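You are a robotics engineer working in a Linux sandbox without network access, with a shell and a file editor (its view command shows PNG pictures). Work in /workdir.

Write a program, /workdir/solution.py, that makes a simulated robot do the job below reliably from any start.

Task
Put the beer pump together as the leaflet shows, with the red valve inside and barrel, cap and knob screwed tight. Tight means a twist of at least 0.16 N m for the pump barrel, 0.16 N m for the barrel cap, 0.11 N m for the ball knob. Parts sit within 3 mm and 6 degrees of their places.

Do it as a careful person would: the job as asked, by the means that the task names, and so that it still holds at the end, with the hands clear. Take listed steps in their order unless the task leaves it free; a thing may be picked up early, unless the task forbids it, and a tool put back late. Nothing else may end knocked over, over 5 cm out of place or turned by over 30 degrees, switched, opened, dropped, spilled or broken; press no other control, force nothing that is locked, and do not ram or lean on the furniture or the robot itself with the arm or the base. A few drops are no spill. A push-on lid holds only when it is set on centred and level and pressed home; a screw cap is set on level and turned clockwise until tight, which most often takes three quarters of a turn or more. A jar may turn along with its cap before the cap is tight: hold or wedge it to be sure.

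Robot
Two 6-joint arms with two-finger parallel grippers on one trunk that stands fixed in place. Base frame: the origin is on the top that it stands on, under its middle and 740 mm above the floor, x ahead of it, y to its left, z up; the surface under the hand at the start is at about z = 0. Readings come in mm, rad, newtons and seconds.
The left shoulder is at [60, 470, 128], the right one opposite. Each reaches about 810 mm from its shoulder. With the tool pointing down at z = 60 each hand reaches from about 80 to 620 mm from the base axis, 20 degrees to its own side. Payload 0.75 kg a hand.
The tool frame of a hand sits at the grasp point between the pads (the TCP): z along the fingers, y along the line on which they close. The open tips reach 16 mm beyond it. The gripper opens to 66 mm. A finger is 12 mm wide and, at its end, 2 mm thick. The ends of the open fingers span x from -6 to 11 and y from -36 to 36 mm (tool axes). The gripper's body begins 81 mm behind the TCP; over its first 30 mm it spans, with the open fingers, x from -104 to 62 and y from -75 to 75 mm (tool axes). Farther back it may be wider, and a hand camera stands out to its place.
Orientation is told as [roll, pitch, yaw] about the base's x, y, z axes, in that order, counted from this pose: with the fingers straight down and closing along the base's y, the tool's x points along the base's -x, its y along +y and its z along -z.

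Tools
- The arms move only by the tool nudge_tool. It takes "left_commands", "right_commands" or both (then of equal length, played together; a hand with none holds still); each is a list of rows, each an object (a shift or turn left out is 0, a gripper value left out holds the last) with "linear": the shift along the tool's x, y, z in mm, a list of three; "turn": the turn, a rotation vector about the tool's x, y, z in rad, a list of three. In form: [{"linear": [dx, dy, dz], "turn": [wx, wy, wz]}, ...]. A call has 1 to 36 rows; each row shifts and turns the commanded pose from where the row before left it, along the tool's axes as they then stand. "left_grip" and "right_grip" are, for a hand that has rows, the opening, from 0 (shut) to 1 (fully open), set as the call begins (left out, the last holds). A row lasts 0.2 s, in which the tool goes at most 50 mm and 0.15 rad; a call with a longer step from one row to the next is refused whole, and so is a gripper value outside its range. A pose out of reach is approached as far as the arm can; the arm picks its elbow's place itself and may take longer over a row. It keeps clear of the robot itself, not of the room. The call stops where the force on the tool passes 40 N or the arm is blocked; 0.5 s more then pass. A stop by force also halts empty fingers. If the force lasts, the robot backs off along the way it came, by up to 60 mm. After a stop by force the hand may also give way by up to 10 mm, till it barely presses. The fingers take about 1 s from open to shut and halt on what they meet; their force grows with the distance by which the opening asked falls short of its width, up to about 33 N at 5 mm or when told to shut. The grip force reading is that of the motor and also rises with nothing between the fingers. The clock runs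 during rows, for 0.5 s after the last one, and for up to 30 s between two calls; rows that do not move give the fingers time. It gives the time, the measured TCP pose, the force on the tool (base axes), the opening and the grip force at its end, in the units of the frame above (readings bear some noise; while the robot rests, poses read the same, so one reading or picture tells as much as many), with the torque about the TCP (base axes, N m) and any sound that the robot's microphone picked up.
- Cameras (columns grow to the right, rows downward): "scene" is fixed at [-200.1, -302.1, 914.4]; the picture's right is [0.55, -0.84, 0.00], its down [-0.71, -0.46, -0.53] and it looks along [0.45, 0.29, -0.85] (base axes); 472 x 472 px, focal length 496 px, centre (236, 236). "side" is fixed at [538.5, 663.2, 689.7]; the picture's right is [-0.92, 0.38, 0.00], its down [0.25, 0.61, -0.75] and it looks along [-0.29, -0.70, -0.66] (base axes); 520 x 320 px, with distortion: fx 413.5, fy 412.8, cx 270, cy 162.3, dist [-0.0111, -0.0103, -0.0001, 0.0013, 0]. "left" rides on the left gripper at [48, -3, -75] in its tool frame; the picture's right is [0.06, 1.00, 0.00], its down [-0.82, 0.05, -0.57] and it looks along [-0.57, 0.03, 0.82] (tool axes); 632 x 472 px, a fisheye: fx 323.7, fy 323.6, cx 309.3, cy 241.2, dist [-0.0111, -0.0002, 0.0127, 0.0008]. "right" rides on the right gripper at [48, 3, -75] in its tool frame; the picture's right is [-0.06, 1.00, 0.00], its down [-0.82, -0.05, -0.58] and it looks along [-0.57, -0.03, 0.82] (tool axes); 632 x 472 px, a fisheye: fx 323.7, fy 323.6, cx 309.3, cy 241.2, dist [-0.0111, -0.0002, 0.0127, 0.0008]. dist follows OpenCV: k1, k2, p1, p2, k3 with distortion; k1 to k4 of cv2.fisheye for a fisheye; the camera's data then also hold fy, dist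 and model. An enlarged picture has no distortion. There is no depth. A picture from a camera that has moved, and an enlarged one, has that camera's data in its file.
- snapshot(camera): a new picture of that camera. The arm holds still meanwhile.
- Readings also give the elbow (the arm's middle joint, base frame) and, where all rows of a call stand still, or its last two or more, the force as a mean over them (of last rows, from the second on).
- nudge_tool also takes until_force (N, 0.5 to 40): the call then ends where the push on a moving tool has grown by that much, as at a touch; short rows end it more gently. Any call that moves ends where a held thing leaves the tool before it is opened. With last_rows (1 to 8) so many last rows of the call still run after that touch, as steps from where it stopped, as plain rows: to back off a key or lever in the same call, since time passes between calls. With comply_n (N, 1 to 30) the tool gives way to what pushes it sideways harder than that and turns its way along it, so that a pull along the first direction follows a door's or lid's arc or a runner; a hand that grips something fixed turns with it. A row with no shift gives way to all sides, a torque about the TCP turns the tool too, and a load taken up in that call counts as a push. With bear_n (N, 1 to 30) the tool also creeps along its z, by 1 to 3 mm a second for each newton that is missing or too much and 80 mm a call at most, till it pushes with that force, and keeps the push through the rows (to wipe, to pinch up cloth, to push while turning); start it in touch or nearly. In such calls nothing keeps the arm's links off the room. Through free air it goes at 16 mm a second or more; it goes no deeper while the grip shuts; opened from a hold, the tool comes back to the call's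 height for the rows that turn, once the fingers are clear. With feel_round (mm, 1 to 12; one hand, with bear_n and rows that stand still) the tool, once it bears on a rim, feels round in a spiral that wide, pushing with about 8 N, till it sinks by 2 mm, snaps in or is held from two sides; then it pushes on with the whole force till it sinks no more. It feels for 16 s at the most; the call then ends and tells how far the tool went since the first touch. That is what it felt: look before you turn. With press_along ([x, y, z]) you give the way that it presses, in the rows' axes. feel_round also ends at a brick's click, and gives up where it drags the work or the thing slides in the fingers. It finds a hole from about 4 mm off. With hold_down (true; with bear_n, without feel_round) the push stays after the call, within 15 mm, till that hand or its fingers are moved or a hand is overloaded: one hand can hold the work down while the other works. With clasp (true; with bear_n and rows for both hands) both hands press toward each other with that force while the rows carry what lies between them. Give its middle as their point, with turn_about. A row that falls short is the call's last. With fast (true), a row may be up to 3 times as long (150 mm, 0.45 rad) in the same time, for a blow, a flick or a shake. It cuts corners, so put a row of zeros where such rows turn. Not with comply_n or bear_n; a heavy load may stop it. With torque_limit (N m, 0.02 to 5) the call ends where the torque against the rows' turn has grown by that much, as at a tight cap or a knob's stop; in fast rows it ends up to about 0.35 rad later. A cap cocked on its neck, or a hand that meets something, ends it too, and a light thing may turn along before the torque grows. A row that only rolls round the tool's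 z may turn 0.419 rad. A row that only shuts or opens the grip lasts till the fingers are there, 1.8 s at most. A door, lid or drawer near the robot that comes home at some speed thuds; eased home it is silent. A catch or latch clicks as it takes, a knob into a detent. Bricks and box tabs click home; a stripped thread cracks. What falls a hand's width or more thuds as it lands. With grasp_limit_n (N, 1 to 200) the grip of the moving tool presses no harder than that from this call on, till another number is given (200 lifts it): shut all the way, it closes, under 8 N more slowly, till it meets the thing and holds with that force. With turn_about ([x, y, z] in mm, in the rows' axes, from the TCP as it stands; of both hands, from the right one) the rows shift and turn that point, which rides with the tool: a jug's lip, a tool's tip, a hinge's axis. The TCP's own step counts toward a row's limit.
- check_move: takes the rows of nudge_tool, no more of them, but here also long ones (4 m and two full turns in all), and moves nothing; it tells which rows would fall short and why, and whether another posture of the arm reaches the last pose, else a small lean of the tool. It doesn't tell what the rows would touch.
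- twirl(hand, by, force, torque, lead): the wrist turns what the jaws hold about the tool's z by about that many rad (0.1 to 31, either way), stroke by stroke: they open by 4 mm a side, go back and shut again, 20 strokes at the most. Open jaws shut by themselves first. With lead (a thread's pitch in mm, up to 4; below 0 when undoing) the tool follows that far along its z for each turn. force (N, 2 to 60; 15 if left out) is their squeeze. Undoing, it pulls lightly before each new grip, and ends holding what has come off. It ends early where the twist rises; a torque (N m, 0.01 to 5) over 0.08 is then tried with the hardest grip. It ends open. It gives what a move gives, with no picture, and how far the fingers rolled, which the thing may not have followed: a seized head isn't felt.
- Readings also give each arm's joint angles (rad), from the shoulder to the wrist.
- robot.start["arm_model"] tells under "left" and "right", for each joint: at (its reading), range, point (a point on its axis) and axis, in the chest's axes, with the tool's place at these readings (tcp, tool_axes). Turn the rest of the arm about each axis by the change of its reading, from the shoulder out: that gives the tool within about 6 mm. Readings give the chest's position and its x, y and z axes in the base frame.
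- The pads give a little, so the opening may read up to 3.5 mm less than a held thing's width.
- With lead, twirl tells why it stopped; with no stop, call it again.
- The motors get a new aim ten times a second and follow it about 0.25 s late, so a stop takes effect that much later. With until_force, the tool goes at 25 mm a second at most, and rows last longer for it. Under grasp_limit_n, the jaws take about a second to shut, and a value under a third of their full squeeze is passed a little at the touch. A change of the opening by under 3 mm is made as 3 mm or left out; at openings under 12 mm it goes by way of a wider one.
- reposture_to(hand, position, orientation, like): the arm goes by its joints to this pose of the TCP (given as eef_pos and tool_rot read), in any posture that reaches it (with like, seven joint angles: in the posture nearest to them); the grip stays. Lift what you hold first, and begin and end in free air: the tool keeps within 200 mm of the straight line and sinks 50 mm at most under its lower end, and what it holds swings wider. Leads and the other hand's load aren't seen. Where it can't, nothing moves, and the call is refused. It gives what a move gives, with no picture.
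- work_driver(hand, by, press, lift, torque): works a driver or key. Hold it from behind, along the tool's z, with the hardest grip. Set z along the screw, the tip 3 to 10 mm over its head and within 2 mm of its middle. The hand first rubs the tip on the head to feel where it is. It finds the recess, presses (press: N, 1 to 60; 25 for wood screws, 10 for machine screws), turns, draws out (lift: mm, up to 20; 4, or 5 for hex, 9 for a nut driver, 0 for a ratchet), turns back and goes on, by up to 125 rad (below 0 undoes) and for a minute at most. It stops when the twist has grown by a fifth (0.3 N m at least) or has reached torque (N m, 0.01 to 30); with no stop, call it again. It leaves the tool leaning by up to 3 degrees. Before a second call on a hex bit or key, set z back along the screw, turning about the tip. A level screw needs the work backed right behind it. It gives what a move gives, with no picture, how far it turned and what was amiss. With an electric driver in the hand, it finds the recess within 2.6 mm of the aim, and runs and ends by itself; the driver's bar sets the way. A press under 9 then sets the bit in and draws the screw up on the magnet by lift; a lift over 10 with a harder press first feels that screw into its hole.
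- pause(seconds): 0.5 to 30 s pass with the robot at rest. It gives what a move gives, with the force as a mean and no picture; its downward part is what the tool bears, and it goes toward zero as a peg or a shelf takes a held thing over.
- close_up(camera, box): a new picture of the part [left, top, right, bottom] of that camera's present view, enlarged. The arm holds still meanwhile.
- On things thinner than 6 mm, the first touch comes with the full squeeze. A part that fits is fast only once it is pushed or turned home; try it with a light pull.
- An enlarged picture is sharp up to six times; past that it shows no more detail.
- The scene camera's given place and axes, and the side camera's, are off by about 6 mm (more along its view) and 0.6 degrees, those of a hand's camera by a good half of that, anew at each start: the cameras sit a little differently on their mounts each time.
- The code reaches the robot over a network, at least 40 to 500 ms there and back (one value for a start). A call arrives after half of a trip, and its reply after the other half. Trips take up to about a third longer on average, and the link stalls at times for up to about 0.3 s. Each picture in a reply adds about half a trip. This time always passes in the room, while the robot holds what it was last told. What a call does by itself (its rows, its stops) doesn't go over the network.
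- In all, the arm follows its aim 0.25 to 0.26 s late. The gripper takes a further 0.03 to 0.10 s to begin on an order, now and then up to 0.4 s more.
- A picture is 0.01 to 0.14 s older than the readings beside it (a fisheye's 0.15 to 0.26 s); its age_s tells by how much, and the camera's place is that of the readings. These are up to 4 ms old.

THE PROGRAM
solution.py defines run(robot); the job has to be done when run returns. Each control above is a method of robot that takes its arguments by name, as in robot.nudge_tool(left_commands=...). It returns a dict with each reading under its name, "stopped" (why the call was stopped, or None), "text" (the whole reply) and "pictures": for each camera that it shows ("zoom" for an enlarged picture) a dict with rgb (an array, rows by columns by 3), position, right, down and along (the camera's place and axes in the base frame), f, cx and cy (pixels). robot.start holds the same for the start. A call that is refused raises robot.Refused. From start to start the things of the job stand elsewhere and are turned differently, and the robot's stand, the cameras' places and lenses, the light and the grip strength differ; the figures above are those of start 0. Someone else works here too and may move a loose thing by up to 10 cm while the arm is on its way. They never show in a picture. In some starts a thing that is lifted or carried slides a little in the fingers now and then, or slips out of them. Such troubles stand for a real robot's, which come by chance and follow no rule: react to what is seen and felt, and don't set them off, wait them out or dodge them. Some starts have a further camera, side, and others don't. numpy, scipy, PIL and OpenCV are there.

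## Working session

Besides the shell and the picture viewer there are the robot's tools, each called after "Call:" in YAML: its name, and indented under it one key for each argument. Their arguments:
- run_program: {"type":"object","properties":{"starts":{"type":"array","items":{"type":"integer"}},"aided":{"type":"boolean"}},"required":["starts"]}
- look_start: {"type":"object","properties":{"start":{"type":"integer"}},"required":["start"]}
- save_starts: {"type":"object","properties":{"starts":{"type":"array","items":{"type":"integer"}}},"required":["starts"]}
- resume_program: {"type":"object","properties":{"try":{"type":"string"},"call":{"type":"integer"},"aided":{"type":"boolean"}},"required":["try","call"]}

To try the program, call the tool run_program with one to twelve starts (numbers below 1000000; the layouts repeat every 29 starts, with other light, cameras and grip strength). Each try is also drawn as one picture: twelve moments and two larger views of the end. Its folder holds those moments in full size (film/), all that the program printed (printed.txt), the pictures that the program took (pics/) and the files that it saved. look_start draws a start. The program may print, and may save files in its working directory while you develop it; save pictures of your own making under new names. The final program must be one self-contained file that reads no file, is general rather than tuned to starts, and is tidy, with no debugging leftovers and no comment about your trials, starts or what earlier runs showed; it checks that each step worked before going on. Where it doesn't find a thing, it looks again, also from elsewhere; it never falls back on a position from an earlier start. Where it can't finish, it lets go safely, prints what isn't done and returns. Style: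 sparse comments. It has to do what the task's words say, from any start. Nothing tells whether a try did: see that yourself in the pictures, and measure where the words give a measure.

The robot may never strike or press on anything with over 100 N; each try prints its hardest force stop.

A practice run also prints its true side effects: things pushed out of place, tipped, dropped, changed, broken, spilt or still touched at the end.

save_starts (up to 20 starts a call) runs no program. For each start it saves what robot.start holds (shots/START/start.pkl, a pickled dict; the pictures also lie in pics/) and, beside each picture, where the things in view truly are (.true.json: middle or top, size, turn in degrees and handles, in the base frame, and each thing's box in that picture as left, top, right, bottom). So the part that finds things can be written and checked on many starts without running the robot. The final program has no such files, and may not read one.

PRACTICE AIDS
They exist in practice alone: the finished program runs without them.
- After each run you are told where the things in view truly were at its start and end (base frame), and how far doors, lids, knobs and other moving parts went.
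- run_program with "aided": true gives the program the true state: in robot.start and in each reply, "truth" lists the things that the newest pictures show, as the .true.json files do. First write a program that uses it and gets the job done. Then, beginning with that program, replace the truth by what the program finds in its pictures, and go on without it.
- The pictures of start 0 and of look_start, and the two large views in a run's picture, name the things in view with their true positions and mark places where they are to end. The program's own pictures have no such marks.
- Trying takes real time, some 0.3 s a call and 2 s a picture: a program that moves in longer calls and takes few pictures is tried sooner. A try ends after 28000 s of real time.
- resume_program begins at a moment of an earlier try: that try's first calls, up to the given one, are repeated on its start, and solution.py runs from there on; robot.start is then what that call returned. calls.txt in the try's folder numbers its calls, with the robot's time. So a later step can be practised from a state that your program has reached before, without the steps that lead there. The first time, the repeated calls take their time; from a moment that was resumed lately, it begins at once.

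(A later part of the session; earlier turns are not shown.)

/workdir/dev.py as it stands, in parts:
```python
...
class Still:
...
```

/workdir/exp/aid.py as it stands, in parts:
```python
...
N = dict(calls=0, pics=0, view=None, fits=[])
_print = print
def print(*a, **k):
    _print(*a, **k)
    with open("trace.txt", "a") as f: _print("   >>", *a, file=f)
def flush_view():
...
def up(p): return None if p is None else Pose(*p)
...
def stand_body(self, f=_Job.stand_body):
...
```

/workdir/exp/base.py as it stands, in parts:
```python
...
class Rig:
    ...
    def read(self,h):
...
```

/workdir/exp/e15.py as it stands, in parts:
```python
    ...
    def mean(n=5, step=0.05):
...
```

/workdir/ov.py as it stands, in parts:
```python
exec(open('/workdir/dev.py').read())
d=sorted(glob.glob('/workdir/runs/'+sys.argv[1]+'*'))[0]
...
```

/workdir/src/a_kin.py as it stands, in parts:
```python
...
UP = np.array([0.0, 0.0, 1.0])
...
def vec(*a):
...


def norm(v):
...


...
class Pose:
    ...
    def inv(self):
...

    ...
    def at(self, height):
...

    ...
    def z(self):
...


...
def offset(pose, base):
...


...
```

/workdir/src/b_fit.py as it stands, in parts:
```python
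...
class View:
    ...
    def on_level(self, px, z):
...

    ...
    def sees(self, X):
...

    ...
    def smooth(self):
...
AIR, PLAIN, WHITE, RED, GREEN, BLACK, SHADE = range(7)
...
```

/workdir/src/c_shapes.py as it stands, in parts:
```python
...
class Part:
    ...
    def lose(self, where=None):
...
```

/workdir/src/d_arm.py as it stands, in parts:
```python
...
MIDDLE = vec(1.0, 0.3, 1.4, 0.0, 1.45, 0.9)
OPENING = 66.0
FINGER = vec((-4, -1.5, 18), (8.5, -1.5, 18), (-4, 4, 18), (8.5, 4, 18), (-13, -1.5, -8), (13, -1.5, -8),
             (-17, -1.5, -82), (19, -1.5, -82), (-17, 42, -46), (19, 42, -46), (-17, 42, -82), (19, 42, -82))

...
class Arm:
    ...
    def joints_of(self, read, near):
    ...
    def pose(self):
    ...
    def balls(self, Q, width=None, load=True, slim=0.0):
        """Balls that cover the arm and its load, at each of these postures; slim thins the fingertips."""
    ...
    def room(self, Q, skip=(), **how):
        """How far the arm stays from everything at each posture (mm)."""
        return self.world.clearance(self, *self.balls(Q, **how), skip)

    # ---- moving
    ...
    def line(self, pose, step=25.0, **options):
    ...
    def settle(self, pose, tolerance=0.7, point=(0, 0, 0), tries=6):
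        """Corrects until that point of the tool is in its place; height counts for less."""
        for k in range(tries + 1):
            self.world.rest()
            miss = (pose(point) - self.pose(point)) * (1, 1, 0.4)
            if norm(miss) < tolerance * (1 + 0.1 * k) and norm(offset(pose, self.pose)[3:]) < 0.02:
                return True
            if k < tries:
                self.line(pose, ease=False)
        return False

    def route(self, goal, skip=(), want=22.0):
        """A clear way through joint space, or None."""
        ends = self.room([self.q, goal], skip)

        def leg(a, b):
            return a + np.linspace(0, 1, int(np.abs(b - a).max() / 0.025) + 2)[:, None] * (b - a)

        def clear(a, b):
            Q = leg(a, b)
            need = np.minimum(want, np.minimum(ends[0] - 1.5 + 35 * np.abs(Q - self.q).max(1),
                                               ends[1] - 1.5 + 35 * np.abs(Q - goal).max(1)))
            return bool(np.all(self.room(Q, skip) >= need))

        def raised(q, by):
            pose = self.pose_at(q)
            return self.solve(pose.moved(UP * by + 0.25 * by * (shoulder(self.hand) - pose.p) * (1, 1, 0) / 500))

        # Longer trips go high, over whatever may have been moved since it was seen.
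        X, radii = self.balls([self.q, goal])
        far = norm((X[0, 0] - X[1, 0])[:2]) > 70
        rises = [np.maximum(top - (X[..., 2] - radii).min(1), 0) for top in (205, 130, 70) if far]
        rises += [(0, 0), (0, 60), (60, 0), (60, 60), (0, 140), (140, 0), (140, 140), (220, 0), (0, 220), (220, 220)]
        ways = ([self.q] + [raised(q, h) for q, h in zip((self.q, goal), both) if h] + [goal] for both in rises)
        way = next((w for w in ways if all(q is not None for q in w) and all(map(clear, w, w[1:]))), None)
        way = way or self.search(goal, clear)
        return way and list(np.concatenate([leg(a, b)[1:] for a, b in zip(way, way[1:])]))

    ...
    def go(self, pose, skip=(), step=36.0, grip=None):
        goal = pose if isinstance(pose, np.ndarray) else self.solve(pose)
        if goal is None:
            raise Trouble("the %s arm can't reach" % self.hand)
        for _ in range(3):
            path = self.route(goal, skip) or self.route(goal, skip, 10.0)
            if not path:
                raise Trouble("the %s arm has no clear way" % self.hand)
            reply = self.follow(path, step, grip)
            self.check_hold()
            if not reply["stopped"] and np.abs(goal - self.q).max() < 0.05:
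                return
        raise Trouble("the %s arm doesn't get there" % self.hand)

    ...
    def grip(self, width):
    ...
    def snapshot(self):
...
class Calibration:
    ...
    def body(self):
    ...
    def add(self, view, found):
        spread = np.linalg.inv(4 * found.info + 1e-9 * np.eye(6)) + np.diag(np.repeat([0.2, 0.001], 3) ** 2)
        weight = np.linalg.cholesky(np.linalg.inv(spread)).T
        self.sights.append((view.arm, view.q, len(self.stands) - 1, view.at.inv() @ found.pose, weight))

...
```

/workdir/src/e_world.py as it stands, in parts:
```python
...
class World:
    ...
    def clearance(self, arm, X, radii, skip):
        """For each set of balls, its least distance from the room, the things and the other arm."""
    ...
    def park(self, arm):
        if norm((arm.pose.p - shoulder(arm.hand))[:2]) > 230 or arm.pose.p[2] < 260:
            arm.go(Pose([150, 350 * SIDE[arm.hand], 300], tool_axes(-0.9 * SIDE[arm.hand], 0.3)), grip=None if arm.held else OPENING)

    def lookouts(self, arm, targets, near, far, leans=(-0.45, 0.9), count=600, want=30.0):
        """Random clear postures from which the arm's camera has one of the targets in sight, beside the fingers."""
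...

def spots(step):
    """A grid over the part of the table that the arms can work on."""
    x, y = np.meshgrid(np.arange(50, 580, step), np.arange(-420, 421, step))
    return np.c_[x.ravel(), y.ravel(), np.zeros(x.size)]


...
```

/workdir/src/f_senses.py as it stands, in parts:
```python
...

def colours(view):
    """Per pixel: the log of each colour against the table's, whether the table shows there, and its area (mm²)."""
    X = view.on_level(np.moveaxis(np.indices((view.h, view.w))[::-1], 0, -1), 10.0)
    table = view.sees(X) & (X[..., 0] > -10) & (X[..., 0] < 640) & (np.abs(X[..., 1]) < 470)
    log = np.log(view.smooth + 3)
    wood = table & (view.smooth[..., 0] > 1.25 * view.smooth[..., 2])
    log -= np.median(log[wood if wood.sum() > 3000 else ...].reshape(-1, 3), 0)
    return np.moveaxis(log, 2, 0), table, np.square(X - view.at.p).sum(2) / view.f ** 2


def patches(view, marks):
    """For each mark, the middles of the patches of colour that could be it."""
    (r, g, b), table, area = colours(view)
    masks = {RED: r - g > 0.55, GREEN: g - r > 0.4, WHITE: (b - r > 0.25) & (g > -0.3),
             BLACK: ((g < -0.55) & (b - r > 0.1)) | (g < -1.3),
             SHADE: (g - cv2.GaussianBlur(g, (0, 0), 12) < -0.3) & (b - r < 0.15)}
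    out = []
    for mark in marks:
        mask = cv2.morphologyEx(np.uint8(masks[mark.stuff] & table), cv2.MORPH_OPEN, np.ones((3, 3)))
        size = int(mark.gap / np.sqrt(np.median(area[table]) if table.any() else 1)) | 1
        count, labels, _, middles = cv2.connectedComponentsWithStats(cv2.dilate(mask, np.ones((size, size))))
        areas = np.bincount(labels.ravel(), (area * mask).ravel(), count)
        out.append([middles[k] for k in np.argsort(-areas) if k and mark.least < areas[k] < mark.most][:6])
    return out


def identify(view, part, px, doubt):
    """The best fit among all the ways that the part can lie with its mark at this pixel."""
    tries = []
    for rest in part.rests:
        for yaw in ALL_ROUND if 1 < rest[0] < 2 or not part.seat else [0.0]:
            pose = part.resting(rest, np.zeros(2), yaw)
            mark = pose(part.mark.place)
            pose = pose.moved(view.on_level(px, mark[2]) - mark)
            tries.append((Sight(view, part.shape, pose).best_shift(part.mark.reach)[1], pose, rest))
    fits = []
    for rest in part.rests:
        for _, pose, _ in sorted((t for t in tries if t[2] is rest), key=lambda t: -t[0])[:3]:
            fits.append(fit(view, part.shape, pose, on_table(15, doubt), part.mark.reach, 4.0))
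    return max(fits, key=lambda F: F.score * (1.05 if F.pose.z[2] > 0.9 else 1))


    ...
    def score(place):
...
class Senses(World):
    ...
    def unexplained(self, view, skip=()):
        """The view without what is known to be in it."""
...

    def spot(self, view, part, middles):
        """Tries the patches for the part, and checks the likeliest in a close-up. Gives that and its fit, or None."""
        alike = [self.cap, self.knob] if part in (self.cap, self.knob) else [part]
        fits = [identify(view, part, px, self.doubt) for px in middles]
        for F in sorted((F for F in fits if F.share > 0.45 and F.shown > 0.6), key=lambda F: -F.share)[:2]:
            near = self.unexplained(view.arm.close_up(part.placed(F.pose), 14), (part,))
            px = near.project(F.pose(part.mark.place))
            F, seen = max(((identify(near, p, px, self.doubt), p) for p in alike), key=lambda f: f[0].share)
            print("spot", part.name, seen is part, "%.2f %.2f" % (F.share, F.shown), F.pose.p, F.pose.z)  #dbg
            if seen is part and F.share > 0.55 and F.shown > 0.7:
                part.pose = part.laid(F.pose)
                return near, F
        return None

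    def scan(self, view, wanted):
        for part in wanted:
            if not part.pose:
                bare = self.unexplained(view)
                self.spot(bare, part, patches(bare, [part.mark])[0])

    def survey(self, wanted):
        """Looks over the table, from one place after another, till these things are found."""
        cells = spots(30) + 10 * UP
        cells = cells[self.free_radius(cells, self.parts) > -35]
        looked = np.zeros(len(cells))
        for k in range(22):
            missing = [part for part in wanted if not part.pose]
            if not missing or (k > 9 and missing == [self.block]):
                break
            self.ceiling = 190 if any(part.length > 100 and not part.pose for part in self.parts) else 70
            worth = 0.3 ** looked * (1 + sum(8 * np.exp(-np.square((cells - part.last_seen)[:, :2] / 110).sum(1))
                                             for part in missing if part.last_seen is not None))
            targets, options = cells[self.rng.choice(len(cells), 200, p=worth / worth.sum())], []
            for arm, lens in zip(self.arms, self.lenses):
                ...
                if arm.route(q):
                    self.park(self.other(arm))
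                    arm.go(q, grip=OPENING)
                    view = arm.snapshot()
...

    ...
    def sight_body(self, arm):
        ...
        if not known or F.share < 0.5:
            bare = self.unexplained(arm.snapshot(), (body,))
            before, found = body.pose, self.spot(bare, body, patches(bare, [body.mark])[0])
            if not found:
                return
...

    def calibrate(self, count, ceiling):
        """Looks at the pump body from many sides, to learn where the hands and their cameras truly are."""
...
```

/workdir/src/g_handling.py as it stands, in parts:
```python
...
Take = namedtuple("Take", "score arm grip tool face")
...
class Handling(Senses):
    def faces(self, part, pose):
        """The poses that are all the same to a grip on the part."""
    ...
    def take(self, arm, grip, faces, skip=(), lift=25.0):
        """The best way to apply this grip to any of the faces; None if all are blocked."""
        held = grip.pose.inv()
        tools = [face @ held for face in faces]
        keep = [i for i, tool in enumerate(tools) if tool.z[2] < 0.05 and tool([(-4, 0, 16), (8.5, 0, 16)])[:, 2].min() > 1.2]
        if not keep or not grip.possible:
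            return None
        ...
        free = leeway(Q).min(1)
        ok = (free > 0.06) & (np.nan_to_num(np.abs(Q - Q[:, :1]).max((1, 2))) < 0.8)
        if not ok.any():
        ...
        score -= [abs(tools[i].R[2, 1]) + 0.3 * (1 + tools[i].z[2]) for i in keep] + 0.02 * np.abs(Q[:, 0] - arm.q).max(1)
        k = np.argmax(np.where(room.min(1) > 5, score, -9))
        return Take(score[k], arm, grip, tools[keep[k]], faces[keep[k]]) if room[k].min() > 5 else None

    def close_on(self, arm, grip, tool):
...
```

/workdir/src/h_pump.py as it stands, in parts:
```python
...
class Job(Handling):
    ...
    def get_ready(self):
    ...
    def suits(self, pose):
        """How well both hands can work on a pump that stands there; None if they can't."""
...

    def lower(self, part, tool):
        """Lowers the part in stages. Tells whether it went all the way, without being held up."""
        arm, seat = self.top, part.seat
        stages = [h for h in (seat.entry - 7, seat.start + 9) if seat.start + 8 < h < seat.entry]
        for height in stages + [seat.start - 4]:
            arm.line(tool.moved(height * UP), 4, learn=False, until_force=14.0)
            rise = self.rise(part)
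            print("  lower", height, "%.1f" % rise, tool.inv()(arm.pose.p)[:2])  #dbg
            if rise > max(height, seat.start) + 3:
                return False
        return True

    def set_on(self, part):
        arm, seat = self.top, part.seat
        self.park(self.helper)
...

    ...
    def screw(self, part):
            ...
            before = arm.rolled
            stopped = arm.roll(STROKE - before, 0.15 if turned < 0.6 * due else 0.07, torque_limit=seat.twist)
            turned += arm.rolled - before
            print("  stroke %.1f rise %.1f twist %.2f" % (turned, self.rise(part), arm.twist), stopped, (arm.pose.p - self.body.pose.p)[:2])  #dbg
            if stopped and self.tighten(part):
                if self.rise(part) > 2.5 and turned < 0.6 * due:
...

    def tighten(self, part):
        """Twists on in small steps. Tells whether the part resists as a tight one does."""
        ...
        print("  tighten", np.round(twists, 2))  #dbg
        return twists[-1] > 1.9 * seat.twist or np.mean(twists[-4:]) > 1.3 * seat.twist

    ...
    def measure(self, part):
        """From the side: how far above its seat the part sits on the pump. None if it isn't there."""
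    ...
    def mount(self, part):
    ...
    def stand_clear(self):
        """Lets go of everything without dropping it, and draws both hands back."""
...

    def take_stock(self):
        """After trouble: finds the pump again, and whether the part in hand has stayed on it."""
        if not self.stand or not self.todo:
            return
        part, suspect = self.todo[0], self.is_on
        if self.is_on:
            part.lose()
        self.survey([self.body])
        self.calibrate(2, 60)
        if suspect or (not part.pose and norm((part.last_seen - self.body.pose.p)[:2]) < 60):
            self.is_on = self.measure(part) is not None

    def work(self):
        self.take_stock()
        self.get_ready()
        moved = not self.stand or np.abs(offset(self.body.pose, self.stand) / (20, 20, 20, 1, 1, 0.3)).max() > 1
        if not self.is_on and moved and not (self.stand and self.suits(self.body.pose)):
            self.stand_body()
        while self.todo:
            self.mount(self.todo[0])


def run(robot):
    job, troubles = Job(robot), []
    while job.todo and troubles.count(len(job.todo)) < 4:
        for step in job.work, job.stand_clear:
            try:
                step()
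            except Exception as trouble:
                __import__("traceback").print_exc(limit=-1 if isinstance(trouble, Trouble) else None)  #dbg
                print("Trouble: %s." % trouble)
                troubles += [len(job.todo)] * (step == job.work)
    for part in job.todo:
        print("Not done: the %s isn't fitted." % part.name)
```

View /workdir/v/a.png

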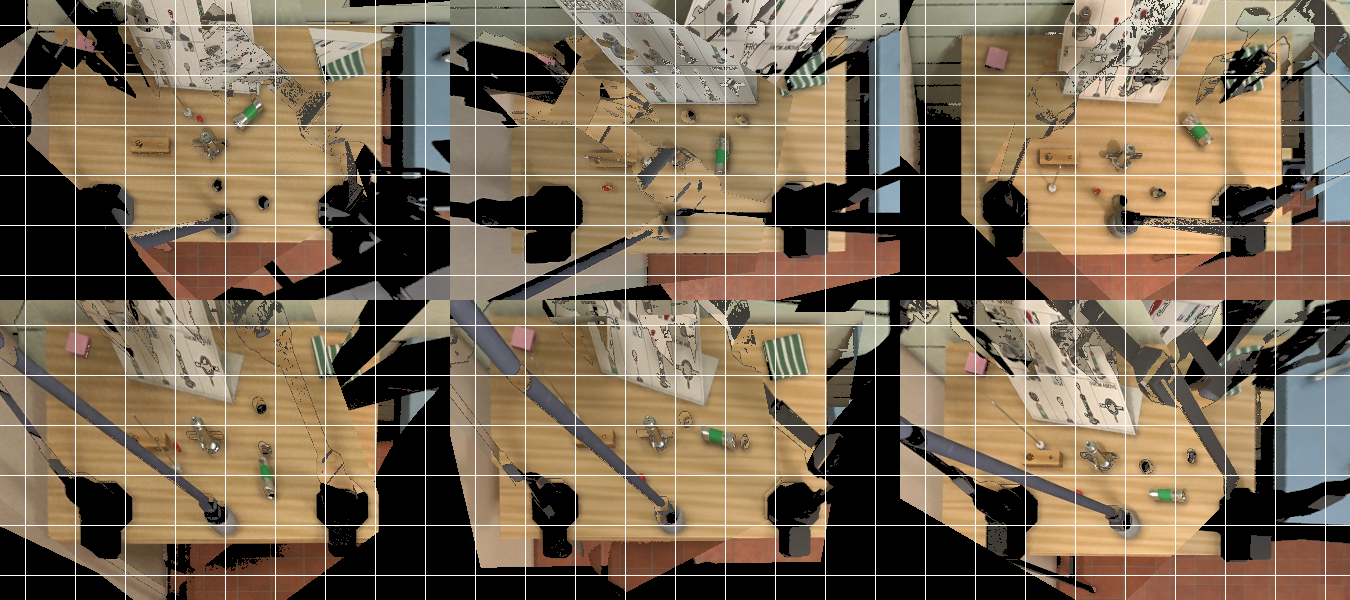

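```bash
cd /workdir && python - <<'E'
import re
def sub(f,a,b,n=1):
    s=open(f).read(); assert s.count(a)==n,(f,a,s.count(a)); open(f,'w').write(s.replace(a,b))
A,W,S,H,P='src/d_arm.py','src/e_world.py','src/f_senses.py','src/g_handling.py','src/h_pump.py'
sub(A,"reply = self.follow(path, step, grip)\n","reply = self.follow(path, step, None if self.held else grip)\n")
sub(W,", grip=None if arm.held else OPENING)",", grip=OPENING)")
sub(A,"""        # Longer trips go high, over whatever may have been moved since it was seen.
        X, radii = self.balls([self.q, goal])
        far = norm((X[0, 0] - X[1, 0])[:2]) > 70
""","""        # An empty hand takes longer trips high, over whatever may have been moved since it was seen.
        X, radii = self.balls([self.q, goal])
        far = norm((X[0, 0] - X[1, 0])[:2]) > 70 and not self.held
""")
sub(A,"""        return self.world.clearance(self, *self.balls(Q, **how), skip)
""","""        return np.concatenate([self.world.clearance(self, *self.balls(Q[k:k + 100], **how), skip)
                               for k in range(0, len(Q), 100)])
""")
sub(A,"np.repeat([0.2, 0.001], 3)","np.repeat([0.2, 0.002], 3)")
sub(A,"* (1, 1, 0.4)","* (1, 1, 0.5)")
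# wider search for what has been lost
sub(W,'''def spots(step):
    """A grid over the part of the table that the arms can work on."""
    x, y = np.meshgrid(np.arange(50, 580, step), np.arange(-420, 421, step))
    return np.c_[x.ravel(), y.ravel(), np.zeros(x.size)]
''','''def spots(step, margin=0):
    """A grid over the part of the table that the arms work on."""
    x, y = np.meshgrid(np.arange(50 - margin / 2, 580 + margin, step), np.arange(-420 - margin, 421 + margin, step))
    return np.c_[x.ravel(), y.ravel(), np.zeros(x.size)]


def within(X, margin):
    return (X[..., 0] > 50 - margin / 2) & (X[..., 0] < 580 + margin) & (np.abs(X[..., 1]) < 420 + margin)
''')
s=open(S).read()
a=s.index('def colours(view):'); b=s.index('def identify(')
s=s[:a]+'''def colours(view):
    """Per pixel: the log of each colour against the table's, and the place on the table that lies behind it."""
    X = view.on_level(np.moveaxis(np.indices((view.h, view.w))[::-1], 0, -1), 10.0)
    log = np.log(view.smooth + 3)
    wood = view.sees(X) & within(X, 60) & (view.smooth[..., 0] > 1.25 * view.smooth[..., 2])
    log -= np.median(log[wood if wood.sum() > 3000 else ...].reshape(-1, 3), 0)
    return np.moveaxis(log, 2, 0), X


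def patches(view, part):
    """The middles of the patches of colour that could be the part's mark."""
    mark, ((r, g, b), X) = part.mark, colours(view)
    table = view.sees(X) & within(X, 80 if part.last_seen is None else 200)
    area = np.square(X - view.at.p).sum(2) / view.f ** 2
    mask = {RED: r - g > 0.55, GREEN: g - r > 0.4, WHITE: (b - r > 0.25) & (g > -0.3),
            BLACK: ((g < -0.55) & (b - r > 0.1)) | (g < -1.3),
            SHADE: (g - cv2.GaussianBlur(g, (0, 0), 12) < -0.3) & (b - r < 0.15)}[mark.stuff]
    mask = cv2.morphologyEx(np.uint8(mask & table), cv2.MORPH_OPEN, np.ones((3, 3)))
    size = int(mark.gap / np.sqrt(np.median(area[table]) if table.any() else 1)) | 1
    count, labels, _, middles = cv2.connectedComponentsWithStats(cv2.dilate(mask, np.ones((size, size))))
    areas = np.bincount(labels.ravel(), (area * mask).ravel(), count)
    return [middles[k] for k in np.argsort(-areas) if k and mark.least < areas[k] < mark.most][:6]


'''+s[b:]
open(S,'w').write(s)
sub(S,'''    def spot(self, view, part, middles):
        """Tries the patches for the part, and checks the likeliest in a close-up. Gives that and its fit, or None."""
''','''    def spot(self, view, part):
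        """Looks for the part, and checks the likeliest places in a close-up. Gives that and its fit, or None."""
        view = self.unexplained(view, (part,))
''')
sub(S,"for px in middles]","for px in patches(view, part)]")
sub(S,'''                bare = self.unexplained(view)
                self.spot(bare, part, patches(bare, [part.mark])[0])
''','''                self.spot(view, part)
''')
sub(S,'''            bare = self.unexplained(arm.snapshot(), (body,))
            before, found = body.pose, self.spot(bare, body, patches(bare, [body.mark])[0])
''','''            before, found = body.pose, self.spot(arm.snapshot(), body)
''')
sub(S,"cells = spots(30) + 10 * UP","cells = spots(30, 150) + 10 * UP")
sub(S,'''            worth = 0.3 ** looked * (1 + sum(8 * np.exp(-np.square((cells - part.last_seen)[:, :2] / 110).sum(1))
                                             for part in missing if part.last_seen is not None))
''','''            lost = [part.last_seen for part in missing if part.last_seen is not None]
            worth = 0.3 ** looked * (within(cells, 1) + sum(0.2 + 8 * np.exp(-np.square((cells - x) / 110)[:, :2].sum(1))
                                                            for x in lost))
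''')
# setting down
sub(H,'''        held = grip.pose.inv()
        tools = [face @ held for face in faces]
        keep = [i for i, tool in enumerate(tools) if tool.z[2] < 0.05 and tool([(-4, 0, 16), (8.5, 0, 16)])[:, 2].min() > 1.2]
''','''        held, leave = grip.pose.inv(), 3.5 * (arm.held is grip)
        tools = [face @ held for face in faces]
        keep = [i for i, tool in enumerate(tools) if tool.z[2] < 0.05 + 0.03 * leave and tool(TIPS)[:, 2].min() > 1.2 - leave]
''')
sub(H,"ok = (free > 0.06) &","ok = (free > 0.06 - 0.01 * leave) &")
sub(H,'''        k = np.argmax(np.where(room.min(1) > 5, score, -9))
        return Take(score[k], arm, grip, tools[keep[k]], faces[keep[k]]) if room[k].min() > 5 else None
''','''        ok = room.min(1) > 5 - leave
        k = np.argmax(np.where(ok, score, -9))
        return Take(score[k], arm, grip, tools[keep[k]], faces[keep[k]]) if ok[k] else None
''')
sub(A,"OPENING = 66.0\n","OPENING = 66.0\nTIPS = vec((-4, 0, 16), (8.5, 0, 16))\n")
# lowering
s=open(P).read()
a=s.index('    def lower(self'); b=s.index('    def set_on(')
s=s[:a]+'''    def lower(self, part, tool):
        """Lowers the part in stages. Tells whether it went all the way, without being held up."""
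        arm, seat = self.top, part.seat
        stages = [seat.entry - 7] * (seat.entry > seat.start + 10) + [seat.start + 9] * (seat.entry > 50)
        for height in stages + [seat.start - (4 if seat.pitch else 2)]:
            touch = {"until_force": 14.0} if height == seat.start + 9 else {}
            arm.line(tool.moved(height * UP), 4, learn=False, **touch)
            rise = self.rise(part)
            print("  lower", height, "%.1f" % rise, tool.inv()(arm.pose.p)[:2])  #dbg
            if rise > max(height + 4.5, seat.start + (3.5 if seat.pitch else 6)):
                return False
        return True

'''+s[b:]
open(P,'w').write(s)
sub(P,"0.15 if turned < 0.6 * due else 0.07","0.16 if turned < 0.6 * due else 0.08")
sub(P,"if stopped and self.tighten(part):","if (stopped or turned > due + 6) and self.tighten(part):")
sub(P,"return twists[-1] > 1.9 * seat.twist or np.mean(twists[-4:]) > 1.3 * seat.twist","return twists[-1] > 1.9 * seat.twist or np.mean(sorted(twists)[-3:]) > 1.3 * seat.twist")
s=open(P).read()
a=s.index('    def take_stock(self')
s=s[:a]+'''    def take_stock(self):
        """After trouble: finds the pump again, and whether the part in hand has stayed on it."""
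        self.stand_clear()
        if not self.stand:
            return
        part, suspect = self.todo[0], self.is_on
        if self.is_on:
            part.lose()
        self.survey([self.body])
        self.calibrate(2, 60)
        if suspect or (not part.pose and norm((part.last_seen - self.body.pose.p)[:2]) < 60):
            self.is_on = self.measure(part) is not None

    def work(self):
        self.get_ready()
        moved = not self.stand or np.abs(offset(self.body.pose, self.stand) / (20, 20, 20, 1, 1, 0.3)).max() > 1
        if not self.is_on and moved and not (self.stand and self.suits(self.body.pose)):
            self.stand_body()
        while self.todo:
            self.mount(self.todo[0])


def attempt(step):
    try:
        step()
        return True
    except Exception as trouble:
        __import__("traceback").print_exc(limit=0 if isinstance(trouble, Trouble) else None)  #dbg
        print("Trouble: %s." % trouble)
        return False


def run(robot):
    job, troubles = Job(robot), []
    while job.todo and troubles.count(len(job.todo)) < 4:
        if not ((not troubles or attempt(job.take_stock)) and attempt(job.work)):
            troubles.append(len(job.todo))
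    attempt(job.stand_clear)
    for part in job.todo:
        print("Not done: the %s isn't fitted." % part.name)
'''
s=s.replace('''        __import__("traceback").print_exc(limit=0 if isinstance(trouble, Trouble) else None)  #dbg
''','''        isinstance(trouble, Trouble) or __import__("traceback").print_exc()  #dbg
''')
open(P,'w').write(s)
E
cat >> exp/aid.py <<'E'
class Cut(BaseException): pass
MOVES = []
_follow = Arm.follow
def follow(self, path, *a, **k):
    q0, a0 = self.q.copy(), self.joints_of(self.aim, self.q); s0 = self.slack.copy()
    r = _follow(self, path, *a, **k)
    return r
_call2 = World.call
def call2(self, name, **k):
    r = _call2(self, name, **k)
    if "clock" in r:
        MOVES.append((N["calls"], name, [(a.hand, a.q.copy(), a.joints_of(a.aim, a.q), a.slack.copy(), bool(a.held or a.steadies)) for a in self.arms]))
        if r["clock"] > LIMIT: raise Cut()
    return r
World.call = call2
LIMIT = 2100
_attempt, TR = attempt, []
def attempt(step):
    ok = _attempt(step)
    if not ok: TR.append(1)
    if len(TR) > 3: raise Cut()
    return ok
_run2 = run
def run(robot):
    import resource
    try: _run2(robot)
    except Cut: print("CUT")
    finally:
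        pickle.dump(MOVES, open("moves.pkl", "wb")); print("rss", resource.getrusage(0).ru_maxrss // 1024)
E
python - <<'E'
s=open('/workdir/exp/aid.py').read()
a=s.index('_follow = Arm.follow'); b=s.index('_call2 = World.call')
s=s[:a]+s[b:]
s=s.replace("def print(*a, **k):\n    _print(*a, **k)\n","def print(*a, **k):\n    if str(a[0]).startswith(('Trouble','Not done','END','CUT','rss','  SOUND','  tighten')): _print(*a, **k)\n")
open('/workdir/exp/aid.py','w').write(s)
E
grep -n "patches(" /tmp/t*.py dev.py src/*.py | head; ./build.sh exp/aid.py && echo ok; cat dev.py | head -60
```

```text
/tmp/t3.py:10:            mids=patches(bare,[p.mark])[0]
src/f_senses.py:14:def patches(view, part):
src/f_senses.py:108:        fits = [identify(view, part, px, self.doubt) for px in patches(view, part)]
ok
import pickle,glob,os,sys,json,time
np_=__import__('numpy'); np_.set_printoptions(precision=2,suppress=True,linewidth=200)
for f in sorted(glob.glob('/workdir/src/*.py')): exec(compile(open(f).read(),f,'exec'))
def draw(view,shape,pose,im=None,gamma=1,r=18):
    if im is None: im=(255*(view.rgb[...,::-1]/255.)**gamma).astype(np.uint8).copy()
    s=Sight(view,shape,pose)
    for p,k,ok in zip(s.px,s.known,s.seen):
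        if ok: cv2.circle(im,tuple(int(x) for x in np.round(p*16)),r,(0,255,255) if k else (255,80,0),-1,cv2.LINE_AA,4)
    return im
def sheet(ims,cols,out='/workdir/v/a.png',scale=1):
    h=max(i.shape[0] for i in ims); w=max(i.shape[1] for i in ims)
    S=np.zeros((-(-len(ims)//cols)*h,cols*w,3),np.uint8)
    for k,i in enumerate(ims): S[(k//cols)*h:(k//cols)*h+i.shape[0],(k%cols)*w:(k%cols)*w+i.shape[1]]=i
    if scale!=1: S=cv2.resize(S,None,fx=scale,fy=scale,interpolation=cv2.INTER_AREA)
    cv2.imwrite(out,S)
def label(im,t,y=22):
    cv2.putText(im,str(t),(5,y),0,0.6,(0,0,0),4);cv2.putText(im,str(t),(5,y),0,0.6,(255,255,255),1); return im
class Still:
    Refused=ValueError
    def __init__(s,n): s.start=pickle.load(open(f'/workdir/shots/{n}/start.pkl','rb'))
def truth(n):
    T={}
    for f in glob.glob(f'/workdir/shots/{n}/pics/*.true.json'):
        for t in json.load(open(f))['things']: T[t['name']]=t
    return T
def true_pose(p,T):
    t=T.get({"pump body":"beer pump body"}.get(p.name,p.name))
    if not t: return None
    c=vec(*t['centre']); yaw=np.radians(t['yaw']); tilt=np.radians(t['tilt'])
    if p.name=='pump body':
        R=about(2,yaw+np.pi/2); return Pose(c*(1,1,0)+R@vec(17,0,0),R)
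    R=about(2,yaw)@about(1,tilt); return Pose(c-R[:,2]*p.length/2,R)
def true_leaflet(T):
    t=T['leaflet']; return Pose(vec(*t['centre'])*(1,1,0),about(2,np.radians(t['yaw']+90)))
```

```bash
cd /workdir && cat > /tmp/t6.py <<'E'
exec(open('/workdir/dev.py').read())
j=Job(Still(3))
for v in j.overviews:
    for p in j.parts: print(p.name,[x.round().tolist() for x in patches(j.unexplained(v,(p,)),p)])
print(j.arms[0].room([j.arms[0].q,j.arms[0].q]), len(j.lookouts(j.arms[0],vec(300,0,0),200,300)))
E
python /tmp/t6.py
```

```text
pump body [[86.0, 195.0], [33.0, 74.0]]
drying block [[420.0, 23.0], [186.0, 46.0], [218.0, 26.0], [154.0, 170.0], [288.0, 258.0], [288.0, 280.0]]
check valve []
pump barrel [[20.0, 74.0]]
pump plunger [[244.0, 233.0], [160.0, 16.0]]
barrel cap [[32.0, 71.0], [142.0, 179.0], [13.0, 185.0], [217.0, 17.0]]
ball knob [[32.0, 71.0], [142.0, 179.0], [13.0, 185.0], [217.0, 17.0]]
pump body [[457.0, 52.0], [387.0, 201.0]]
drying block [[451.0, 78.0], [65.0, 10.0], [594.0, 85.0], [547.0, 68.0], [451.0, 48.0], [461.0, 23.0]]
check valve []
pump barrel [[253.0, 58.0]]
pump plunger [[479.0, 39.0], [548.0, 53.0], [254.0, 241.0]]
barrel cap [[387.0, 201.0], [428.0, 44.0], [490.0, 62.0]]
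ball knob [[387.0, 201.0], [428.0, 44.0], [490.0, 62.0]]
[111.84 111.84] 208
```

Call:
run_program:
  starts: [1,2,3,4,5,6,7,8,10,11,12,18]

```text
start 1: the program ran to its end; ended at 1777 s after 842 calls; force stops 0; side effects: none; picture: runs/032_start1/film.png
truly, at the start (base frame, mm): check valve middle [444.0, 344.0, 12.0], turned -128.0 degrees; pump plunger middle [395.0, 124.0, 88.0], turned -75.0 degrees; pump barrel middle [326.0, -335.0, 21.0], turned 41.0 degrees; barrel cap middle [293.0, -168.0, 12.0], turned -126.0 degrees; ball knob middle [458.0, -177.0, 17.0], turned -21.0 degrees; beer pump body middle [243.0, 0.0, 42.0], turned -90.0 degrees; drying block middle [265.0, 245.0, 9.0], turned -90.0 degrees; leaflet middle [582.0, 102.0, 133.0], turned -93.0 degrees
truly, at the end (base frame, mm): check valve middle [176.0, 78.0, 83.0], turned 154.0 degrees; pump plunger middle [175.0, 77.0, 182.0], turned -135.0 degrees; pump barrel middle [175.0, 78.0, 137.0], turned 135.0 degrees; barrel cap middle [175.0, 78.0, 202.0], turned 60.0 degrees; ball knob middle [175.0, 77.0, 282.0], turned -26.0 degrees; drying block middle [265.0, 245.0, 9.0], turned -90.0 degrees; beer pump body middle [159.0, 74.0, 42.0], turned -75.0 degrees
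  tighten [0.13 0.34 0.32 0.32 0.32 0.36 0.35 0.33 0.37 0.37]
Trouble: the pump isn't where it stood.
Trouble: the pump isn't where it stood.
Trouble: the pump isn't where it stood.
  tighten [0.1  0.26 0.25 0.29 0.33 0.32 0.37 0.36 0.39]
  tighten [0.14 0.11 0.2  0.18 0.19 0.14 0.12 0.17 0.17 0.18]
END calls 842 pics 80 cpu 250
rss 181

start 2: the program ran to its end; ended at 1012 s after 488 calls; force stops 0; side effects: kp cap is still touched; picture: runs/032_start2/film.png
truly, at the start (base frame, mm): check valve middle [349.0, 303.0, 12.0], turned 172.0 degrees; pump plunger middle [192.0, 117.0, 88.0], turned -103.0 degrees; pump barrel middle [414.0, -311.0, 21.0], turned -166.0 degrees; barrel cap middle [227.0, -182.0, 12.0], turned 122.0 degrees; ball knob middle [268.0, -254.0, 17.0], turned 82.0 degrees; beer pump body middle [243.0, 0.0, 42.0], turned -90.0 degrees; leaflet middle [507.0, 62.0, 133.0], turned -97.0 degrees; drying block middle [265.0, 245.0, 9.0], turned -90.0 degrees
truly, at the end (base frame, mm): check valve middle [71.0, 181.0, 83.0], turned 121.0 degrees; pump plunger middle [71.0, 180.0, 182.0], turned -126.0 degrees; pump barrel middle [71.0, 180.0, 137.0], turned 71.0 degrees; barrel cap middle [70.0, 176.0, 296.0], turned 84.0 degrees; ball knob middle [268.0, -254.0, 17.0], turned 82.0 degrees; beer pump body middle [55.0, 174.0, 42.0], turned -67.0 degrees; drying block middle [265.0, 245.0, 9.0], turned -90.0 degrees
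  tighten [0.09 0.33 0.39]
Trouble: the pump isn't where it stood.
  STOP 460 stopped in row 8 (left hand): the force on the tool changed by as much as was asked; the c
  STOP 471 stopped in row 8 (left hand): the force on the tool changed by as much as was asked; the c
  STOP 486 stopped in row 7 (left hand): the force on the tool changed by as much as was asked; the c
Trouble: the barrel cap doesn't go on.
Trouble: there is no room to set the barrel cap down.
Trouble: there is no room to set the barrel cap down.
END calls 488 pics 66 cpu 261
CUT
rss 182

start 3: the program ran to its end; ended at 1411 s after 725 calls; force stops 0; side effects: none; picture: runs/032_start3/film.png
truly, at the start (base frame, mm): check valve middle [154.0, 253.0, 12.0], turned 147.0 degrees; pump plunger middle [242.0, 126.0, 88.0], turned -151.0 degrees; pump barrel middle [278.0, -203.0, 21.0], turned 175.0 degrees; barrel cap middle [436.0, -64.0, 12.0], turned -131.0 degrees; ball knob middle [416.0, -282.0, 17.0], turned -15.0 degrees; beer pump body middle [243.0, 0.0, 42.0], turned -90.0 degrees; drying block middle [265.0, 245.0, 9.0], turned -90.0 degrees; leaflet middle [586.0, -125.0, 133.0], turned -90.0 degrees
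truly, at the end (base frame, mm): check valve middle [110.0, 135.0, 83.0], turned 119.0 degrees; pump plunger middle [111.0, 135.0, 182.0], turned 67.0 degrees; pump barrel middle [110.0, 135.0, 137.0], turned 156.0 degrees; barrel cap middle [110.0, 135.0, 202.0], turned 3.0 degrees; ball knob middle [111.0, 135.0, 282.0], turned 99.0 degrees; drying block middle [265.0, 245.0, 9.0], turned -90.0 degrees; beer pump body middle [94.0, 130.0, 42.0], turned -72.0 degrees
  tighten [0.28 0.34 0.38 0.37 0.36 0.39]
  tighten [0.31 0.34 0.34 0.36 0.38 0.34 0.36 0.35 0.37 0.52]
  tighten [0.14 0.17 0.19 0.15 0.15 0.15 0.21 0.22 0.15 0.16]
END calls 725 pics 68 cpu 269
rss 184

start 4: the program ran to its end; ended at 1621 s after 715 calls; force stops 1, the hardest at 40 N; side effects: none; picture: runs/032_start4/film.png
truly, at the start (base frame, mm): check valve middle [231.0, 272.0, 12.0], turned 38.0 degrees; pump plunger middle [286.0, 66.0, 88.0], turned 168.0 degrees; pump barrel middle [136.0, -112.0, 21.0], turned -166.0 degrees; barrel cap middle [424.0, -256.0, 12.0], turned 173.0 degrees; ball knob middle [276.0, -252.0, 17.0], turned 63.0 degrees; beer pump body middle [293.0, -50.0, 42.0], turned -90.0 degrees; drying block middle [315.0, 195.0, 9.0], turned -90.0 degrees; leaflet middle [586.0, -33.0, 133.0], turned -89.0 degrees; folded tea towel middle [660.0, -540.0, 8.0], turned -78.0 degrees
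truly, at the end (base frame, mm): check valve middle [169.0, 115.0, 83.0], turned 15.0 degrees; pump plunger middle [169.0, 115.0, 182.0], turned -85.0 degrees; pump barrel middle [169.0, 115.0, 137.0], turned 135.0 degrees; barrel cap middle [169.0, 115.0, 202.0], turned -48.0 degrees; ball knob middle [169.0, 115.0, 282.0], turned 32.0 degrees; beer pump body middle [152.0, 117.0, 42.0], turned -95.0 degrees; drying block middle [315.0, 195.0, 9.0], turned -90.0 degrees
  STOP 109 stopped in row 5 (left hand): the force on the tool passed its limit at 40 N (the readings
  tighten [0.12 0.32 0.36 0.32 0.34 0.36 0.38 0.39]
  tighten [0.13 0.36 0.33 0.35 0.34 0.26 0.34 0.35 0.4 ]
  tighten [0.16 0.18 0.17 0.2  0.17 0.2  0.15 0.23 0.19 0.19]
END calls 715 pics 68 cpu 256
rss 185

start 5: the program ran to its end; ended at 1557 s after 461 calls; force stops 0; side effects: none; picture: runs/032_start5/film.png
truly, at the start (base frame, mm): check valve middle [339.0, -17.0, 12.0], turned -106.0 degrees; pump plunger middle [150.0, 289.0, 88.0], turned 157.0 degrees; pump barrel middle [399.0, -155.0, 21.0], turned -31.0 degrees; barrel cap middle [171.0, -183.0, 12.0], turned 108.0 degrees; ball knob middle [301.0, -305.0, 17.0], turned 29.0 degrees; beer pump body middle [243.0, 0.0, 42.0], turned -90.0 degrees; drying block middle [265.0, 245.0, 9.0], turned -90.0 degrees; leaflet middle [589.0, -28.0, 133.0], turned -88.0 degrees
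truly, at the end (base frame, mm): check valve middle [339.0, -17.0, 12.0], turned -106.0 degrees; pump plunger middle [150.0, 289.0, 88.0], turned 157.0 degrees; pump barrel middle [399.0, -155.0, 21.0], turned -31.0 degrees; barrel cap middle [171.0, -183.0, 12.0], turned 108.0 degrees; ball knob middle [301.0, -305.0, 17.0], turned 29.0 degrees; drying block middle [277.0, 262.0, 9.0], turned -86.0 degrees; beer pump body middle [237.0, 135.0, 47.0], turned -54.0 degrees; folded tea towel middle [610.0, -490.0, 8.0], turned -78.0 degrees
Trouble: the left camera doesn't make out the pump body.
Trouble: the pump body can't be found.
Trouble: the pump body can't be found.
Trouble: the pump body can't be found.
END calls 461 pics 157 cpu 730
CUT
rss 187

start 6: the program ran to its end; ended at 774 s after 230 calls; force stops 0; side effects: none; picture: runs/032_start6/film.png
truly, at the start (base frame, mm): check valve middle [143.0, 113.0, 12.0], turned 65.0 degrees; pump plunger middle [332.0, 173.0, 88.0], turned 43.0 degrees; pump barrel middle [251.0, -180.0, 21.0], turned -173.0 degrees; barrel cap middle [540.0, -162.0, 12.0], turned -96.0 degrees; ball knob middle [183.0, 36.0, 17.0], turned 156.0 degrees; beer pump body middle [293.0, 50.0, 42.0], turned -90.0 degrees; drying block middle [315.0, 295.0, 9.0], turned -90.0 degrees; leaflet middle [603.0, 122.0, 133.0], turned -104.0 degrees
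truly, at the end (base frame, mm): check valve middle [143.0, 113.0, 12.0], turned 65.0 degrees; pump plunger middle [332.0, 173.0, 88.0], turned 43.0 degrees; pump barrel middle [251.0, -180.0, 21.0], turned -173.0 degrees; barrel cap middle [540.0, -162.0, 12.0], turned -96.0 degrees; ball knob middle [183.0, 36.0, 17.0], turned 156.0 degrees; beer pump body middle [293.0, 50.0, 42.0], turned -90.0 degrees; leaflet middle [603.0, 122.0, 133.0], turned -104.0 degrees; drying block middle [315.0, 295.0, 9.0], turned -90.0 degrees
Trouble: the right camera doesn't make out the pump body.
Trouble: the right arm doesn't get there.
Trouble: the right arm doesn't get there.
Trouble: the right camera doesn't make out the pump body.
END calls 230 pics 103 cpu 385
CUT
rss 177

start 7: the program ran to its end; ended at 1492 s after 686 calls; force stops 0; side effects: kp knob is still touched; picture: runs/032_start7/film.png
truly, at the start (base frame, mm): check valve middle [131.0, 96.0, 12.0], turned -131.0 degrees; pump plunger middle [147.0, 271.0, 88.0], turned -85.0 degrees; pump barrel middle [368.0, -300.0, 21.0], turned -141.0 degrees; barrel cap middle [93.0, 3.0, 12.0], turned -43.0 degrees; ball knob middle [123.0, -145.0, 17.0], turned 174.0 degrees; beer pump body middle [243.0, 0.0, 42.0], turned -90.0 degrees; drying block middle [265.0, 245.0, 9.0], turned -90.0 degrees; leaflet middle [595.0, 42.0, 133.0], turned -93.0 degrees
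truly, at the end (base frame, mm): check valve middle [252.0, -141.0, 83.0], turned -147.0 degrees; pump plunger middle [252.0, -140.0, 182.0], turned -150.0 degrees; pump barrel middle [252.0, -140.0, 137.0], turned 82.0 degrees; barrel cap middle [252.0, -140.0, 202.0], turned -168.0 degrees; ball knob middle [249.0, -142.0, 311.0], turned -1.0 degrees; beer pump body middle [237.0, -134.0, 42.0], turned -114.0 degrees; drying block middle [265.0, 245.0, 9.0], turned -90.0 degrees; leaflet middle [595.0, 42.0, 133.0], turned -93.0 degrees
  tighten [0.14 0.35 0.39]
Trouble: the pump barrel doesn't sit in its place.
  tighten [0.05 0.53]
  tighten [0.37 0.32 0.35 0.32 0.37 0.33 0.39]
Trouble: the pump isn't where it stood.
Trouble: the pump isn't where it stood.
Trouble: the pump isn't where it stood.
END calls 686 pics 87 cpu 296
CUT
rss 187

start 8: the program ran to its end; ended at 1490 s after 674 calls; force stops 0; side effects: none; picture: runs/032_start8/film.png
truly, at the start (base frame, mm): check valve middle [227.0, 147.0, 12.0], turned 23.0 degrees; pump plunger middle [150.0, 268.0, 88.0], turned -15.0 degrees; pump barrel middle [170.0, -86.0, 21.0], turned -161.0 degrees; barrel cap middle [249.0, -266.0, 12.0], turned 101.0 degrees; ball knob middle [289.0, 90.0, 17.0], turned 172.0 degrees; beer pump body middle [193.0, 50.0, 42.0], turned -90.0 degrees; leaflet middle [537.0, -5.0, 133.0], turned -88.0 degrees; drying block middle [215.0, 295.0, 9.0], turned -90.0 degrees
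truly, at the end (base frame, mm): check valve middle [109.0, 140.0, 83.0], turned 1.0 degrees; pump plunger middle [109.0, 139.0, 182.0], turned 108.0 degrees; pump barrel middle [108.0, 139.0, 137.0], turned 56.0 degrees; barrel cap middle [108.0, 139.0, 202.0], turned -26.0 degrees; ball knob middle [109.0, 139.0, 282.0], turned -7.0 degrees; drying block middle [215.0, 295.0, 9.0], turned -90.0 degrees; beer pump body middle [93.0, 132.0, 42.0], turned -64.0 degrees
  tighten [0.15 0.3  0.32 0.31 0.35 0.36 0.35 0.44]
  tighten [0.11 0.39]
  tighten [0.14 0.2  0.14 0.14 0.23 0.17 0.16 0.14 0.2  0.14]
END calls 674 pics 62 cpu 247
rss 181

start 10: the program ran to its end; ended at 1714 s after 836 calls; force stops 0; side effects: none; picture: runs/032_start10/film.png
truly, at the start (base frame, mm): check valve middle [245.0, 153.0, 12.0], turned 32.0 degrees; pump plunger middle [484.0, 230.0, 88.0], turned 122.0 degrees; pump barrel middle [130.0, 55.0, 21.0], turned 55.0 degrees; barrel cap middle [455.0, -146.0, 12.0], turned -26.0 degrees; ball knob middle [426.0, -39.0, 17.0], turned 96.0 degrees; beer pump body middle [293.0, 50.0, 42.0], turned -90.0 degrees; drying block middle [440.0, 216.0, 9.0], turned -90.0 degrees; leaflet middle [619.0, -81.0, 133.0], turned -88.0 degrees
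truly, at the end (base frame, mm): check valve middle [225.0, -139.0, 83.0], turned -10.0 degrees; pump plunger middle [225.0, -139.0, 182.0], turned -66.0 degrees; pump barrel middle [225.0, -139.0, 137.0], turned -75.0 degrees; barrel cap middle [225.0, -139.0, 202.0], turned 133.0 degrees; ball knob middle [225.0, -139.0, 282.0], turned 84.0 degrees; beer pump body middle [210.0, -132.0, 42.0], turned -117.0 degrees; drying block middle [438.0, 216.0, 9.0], turned -89.0 degrees
  tighten [0.19 0.34 0.34 0.36 0.31 0.37 0.32 0.38 0.49]
  tighten [0.28 0.31 0.36 0.3  0.34 0.36 0.36 0.33 0.37 0.48]
Trouble: the pump isn't where it stood.
Trouble: the pump isn't where it stood.
Trouble: the pump isn't where it stood.
  tighten [0.17 0.15 0.18 0.16 0.2  0.2  0.2  0.18 0.14 0.16]
END calls 836 pics 81 cpu 287
rss 183

start 11: the program ran to its end; ended at 1339 s after 728 calls; force stops 0; side effects: none; picture: runs/032_start11/film.png
truly, at the start (base frame, mm): check valve middle [158.0, 140.0, 12.0], turned -170.0 degrees; pump plunger middle [337.0, 287.0, 88.0], turned 157.0 degrees; pump barrel middle [300.0, -249.0, 21.0], turned -163.0 degrees; barrel cap middle [139.0, -93.0, 12.0], turned -128.0 degrees; ball knob middle [174.0, -253.0, 17.0], turned 145.0 degrees; beer pump body middle [243.0, 100.0, 42.0], turned -90.0 degrees; leaflet middle [540.0, 16.0, 133.0], turned -100.0 degrees; drying block middle [265.0, 345.0, 9.0], turned -90.0 degrees; folded tea towel middle [610.0, -390.0, 8.0], turned -78.0 degrees
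truly, at the end (base frame, mm): check valve middle [277.0, 134.0, 83.0], turned -169.0 degrees; pump plunger middle [278.0, 133.0, 182.0], turned -8.0 degrees; pump barrel middle [277.0, 133.0, 137.0], turned -174.0 degrees; barrel cap middle [277.0, 133.0, 202.0], turned 44.0 degrees; ball knob middle [277.0, 133.0, 282.0], turned 116.0 degrees; drying block middle [265.0, 345.0, 9.0], turned -90.0 degrees; beer pump body middle [260.0, 130.0, 42.0], turned -78.0 degrees
  tighten [0.2  0.3  0.36 0.33 0.36 0.38 0.37 0.34 0.45]
Trouble: the pump isn't where it stood.
  tighten [0.31 0.34 0.32 0.31 0.33 0.37 0.33 0.37 0.66]
  tighten [0.12 0.2  0.21 0.19 0.19 0.17 0.19 0.19 0.23 0.19]
END calls 728 pics 66 cpu 234
rss 181

start 12: the program ran to its end; ended at 1689 s after 816 calls; force stops 0; side effects: none; picture: runs/032_start12/film.png
truly, at the start (base frame, mm): check valve middle [288.0, 178.0, 12.0], turned -175.0 degrees; pump plunger middle [216.0, 182.0, 88.0], turned -10.0 degrees; pump barrel middle [160.0, -178.0, 21.0], turned 10.0 degrees; barrel cap middle [455.0, -146.0, 12.0], turned 22.0 degrees; ball knob middle [279.0, -170.0, 17.0], turned -178.0 degrees; beer pump body middle [293.0, 50.0, 42.0], turned -90.0 degrees; drying block middle [315.0, 295.0, 9.0], turned -90.0 degrees; leaflet middle [614.0, 145.0, 133.0], turned -103.0 degrees
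truly, at the end (base frame, mm): check valve middle [169.0, 79.0, 83.0], turned 152.0 degrees; pump plunger middle [170.0, 78.0, 182.0], turned -110.0 degrees; pump barrel middle [169.0, 78.0, 137.0], turned -54.0 degrees; barrel cap middle [169.0, 78.0, 202.0], turned -55.0 degrees; ball knob middle [169.0, 78.0, 282.0], turned -116.0 degrees; drying block middle [315.0, 295.0, 9.0], turned -90.0 degrees; beer pump body middle [154.0, 70.0, 42.0], turned -59.0 degrees
  tighten [0.11 0.35 0.35 0.4 ]
  tighten [0.38]
Trouble: the barrel cap doesn't sit in its place.
  tighten [0.12 0.4 ]
  tighten [0.12 0.18 0.16 0.17 0.18 0.1  0.21 0.15 0.15 0.14]
END calls 816 pics 71 cpu 238
rss 182

start 18: the program ran to its end; ended at 1802 s after 824 calls; force stops 0; side effects: none; picture: runs/032_start18/film.png
truly, at the start (base frame, mm): check valve middle [450.0, 326.0, 12.0], turned 48.0 degrees; pump plunger middle [140.0, 199.0, 88.0], turned -1.0 degrees; pump barrel middle [262.0, -259.0, 21.0], turned -87.0 degrees; barrel cap middle [203.0, -128.0, 12.0], turned 161.0 degrees; ball knob middle [332.0, -96.0, 17.0], turned -131.0 degrees; beer pump body middle [243.0, 100.0, 42.0], turned -90.0 degrees; drying block middle [375.0, 289.0, 9.0], turned -79.0 degrees; leaflet middle [599.0, 167.0, 133.0], turned -81.0 degrees
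truly, at the end (base frame, mm): check valve middle [258.0, 139.0, 83.0], turned -144.0 degrees; pump plunger middle [258.0, 139.0, 182.0], turned -105.0 degrees; pump barrel middle [257.0, 139.0, 137.0], turned -52.0 degrees; barrel cap middle [257.0, 139.0, 202.0], turned -146.0 degrees; ball knob middle [258.0, 139.0, 282.0], turned -9.0 degrees; beer pump body middle [241.0, 134.0, 42.0], turned -73.0 degrees; drying block middle [375.0, 289.0, 9.0], turned -79.0 degrees
  tighten [0.16 0.37 0.36 0.36 0.37 0.34 0.38]
Trouble: the pump isn't where it stood.
  tighten [0.11 0.12 0.15 0.15 0.12 0.14 0.1  0.1  0.09 0.1 ]
  tighten [0.19 0.29 0.28 0.37 0.35 0.36 0.36 0.37 0.38]
  tighten [0.11 0.15 0.14 0.13 0.18 0.17 0.18 0.17 0.16 0.16]
END calls 824 pics 71 cpu 283
rss 189
```

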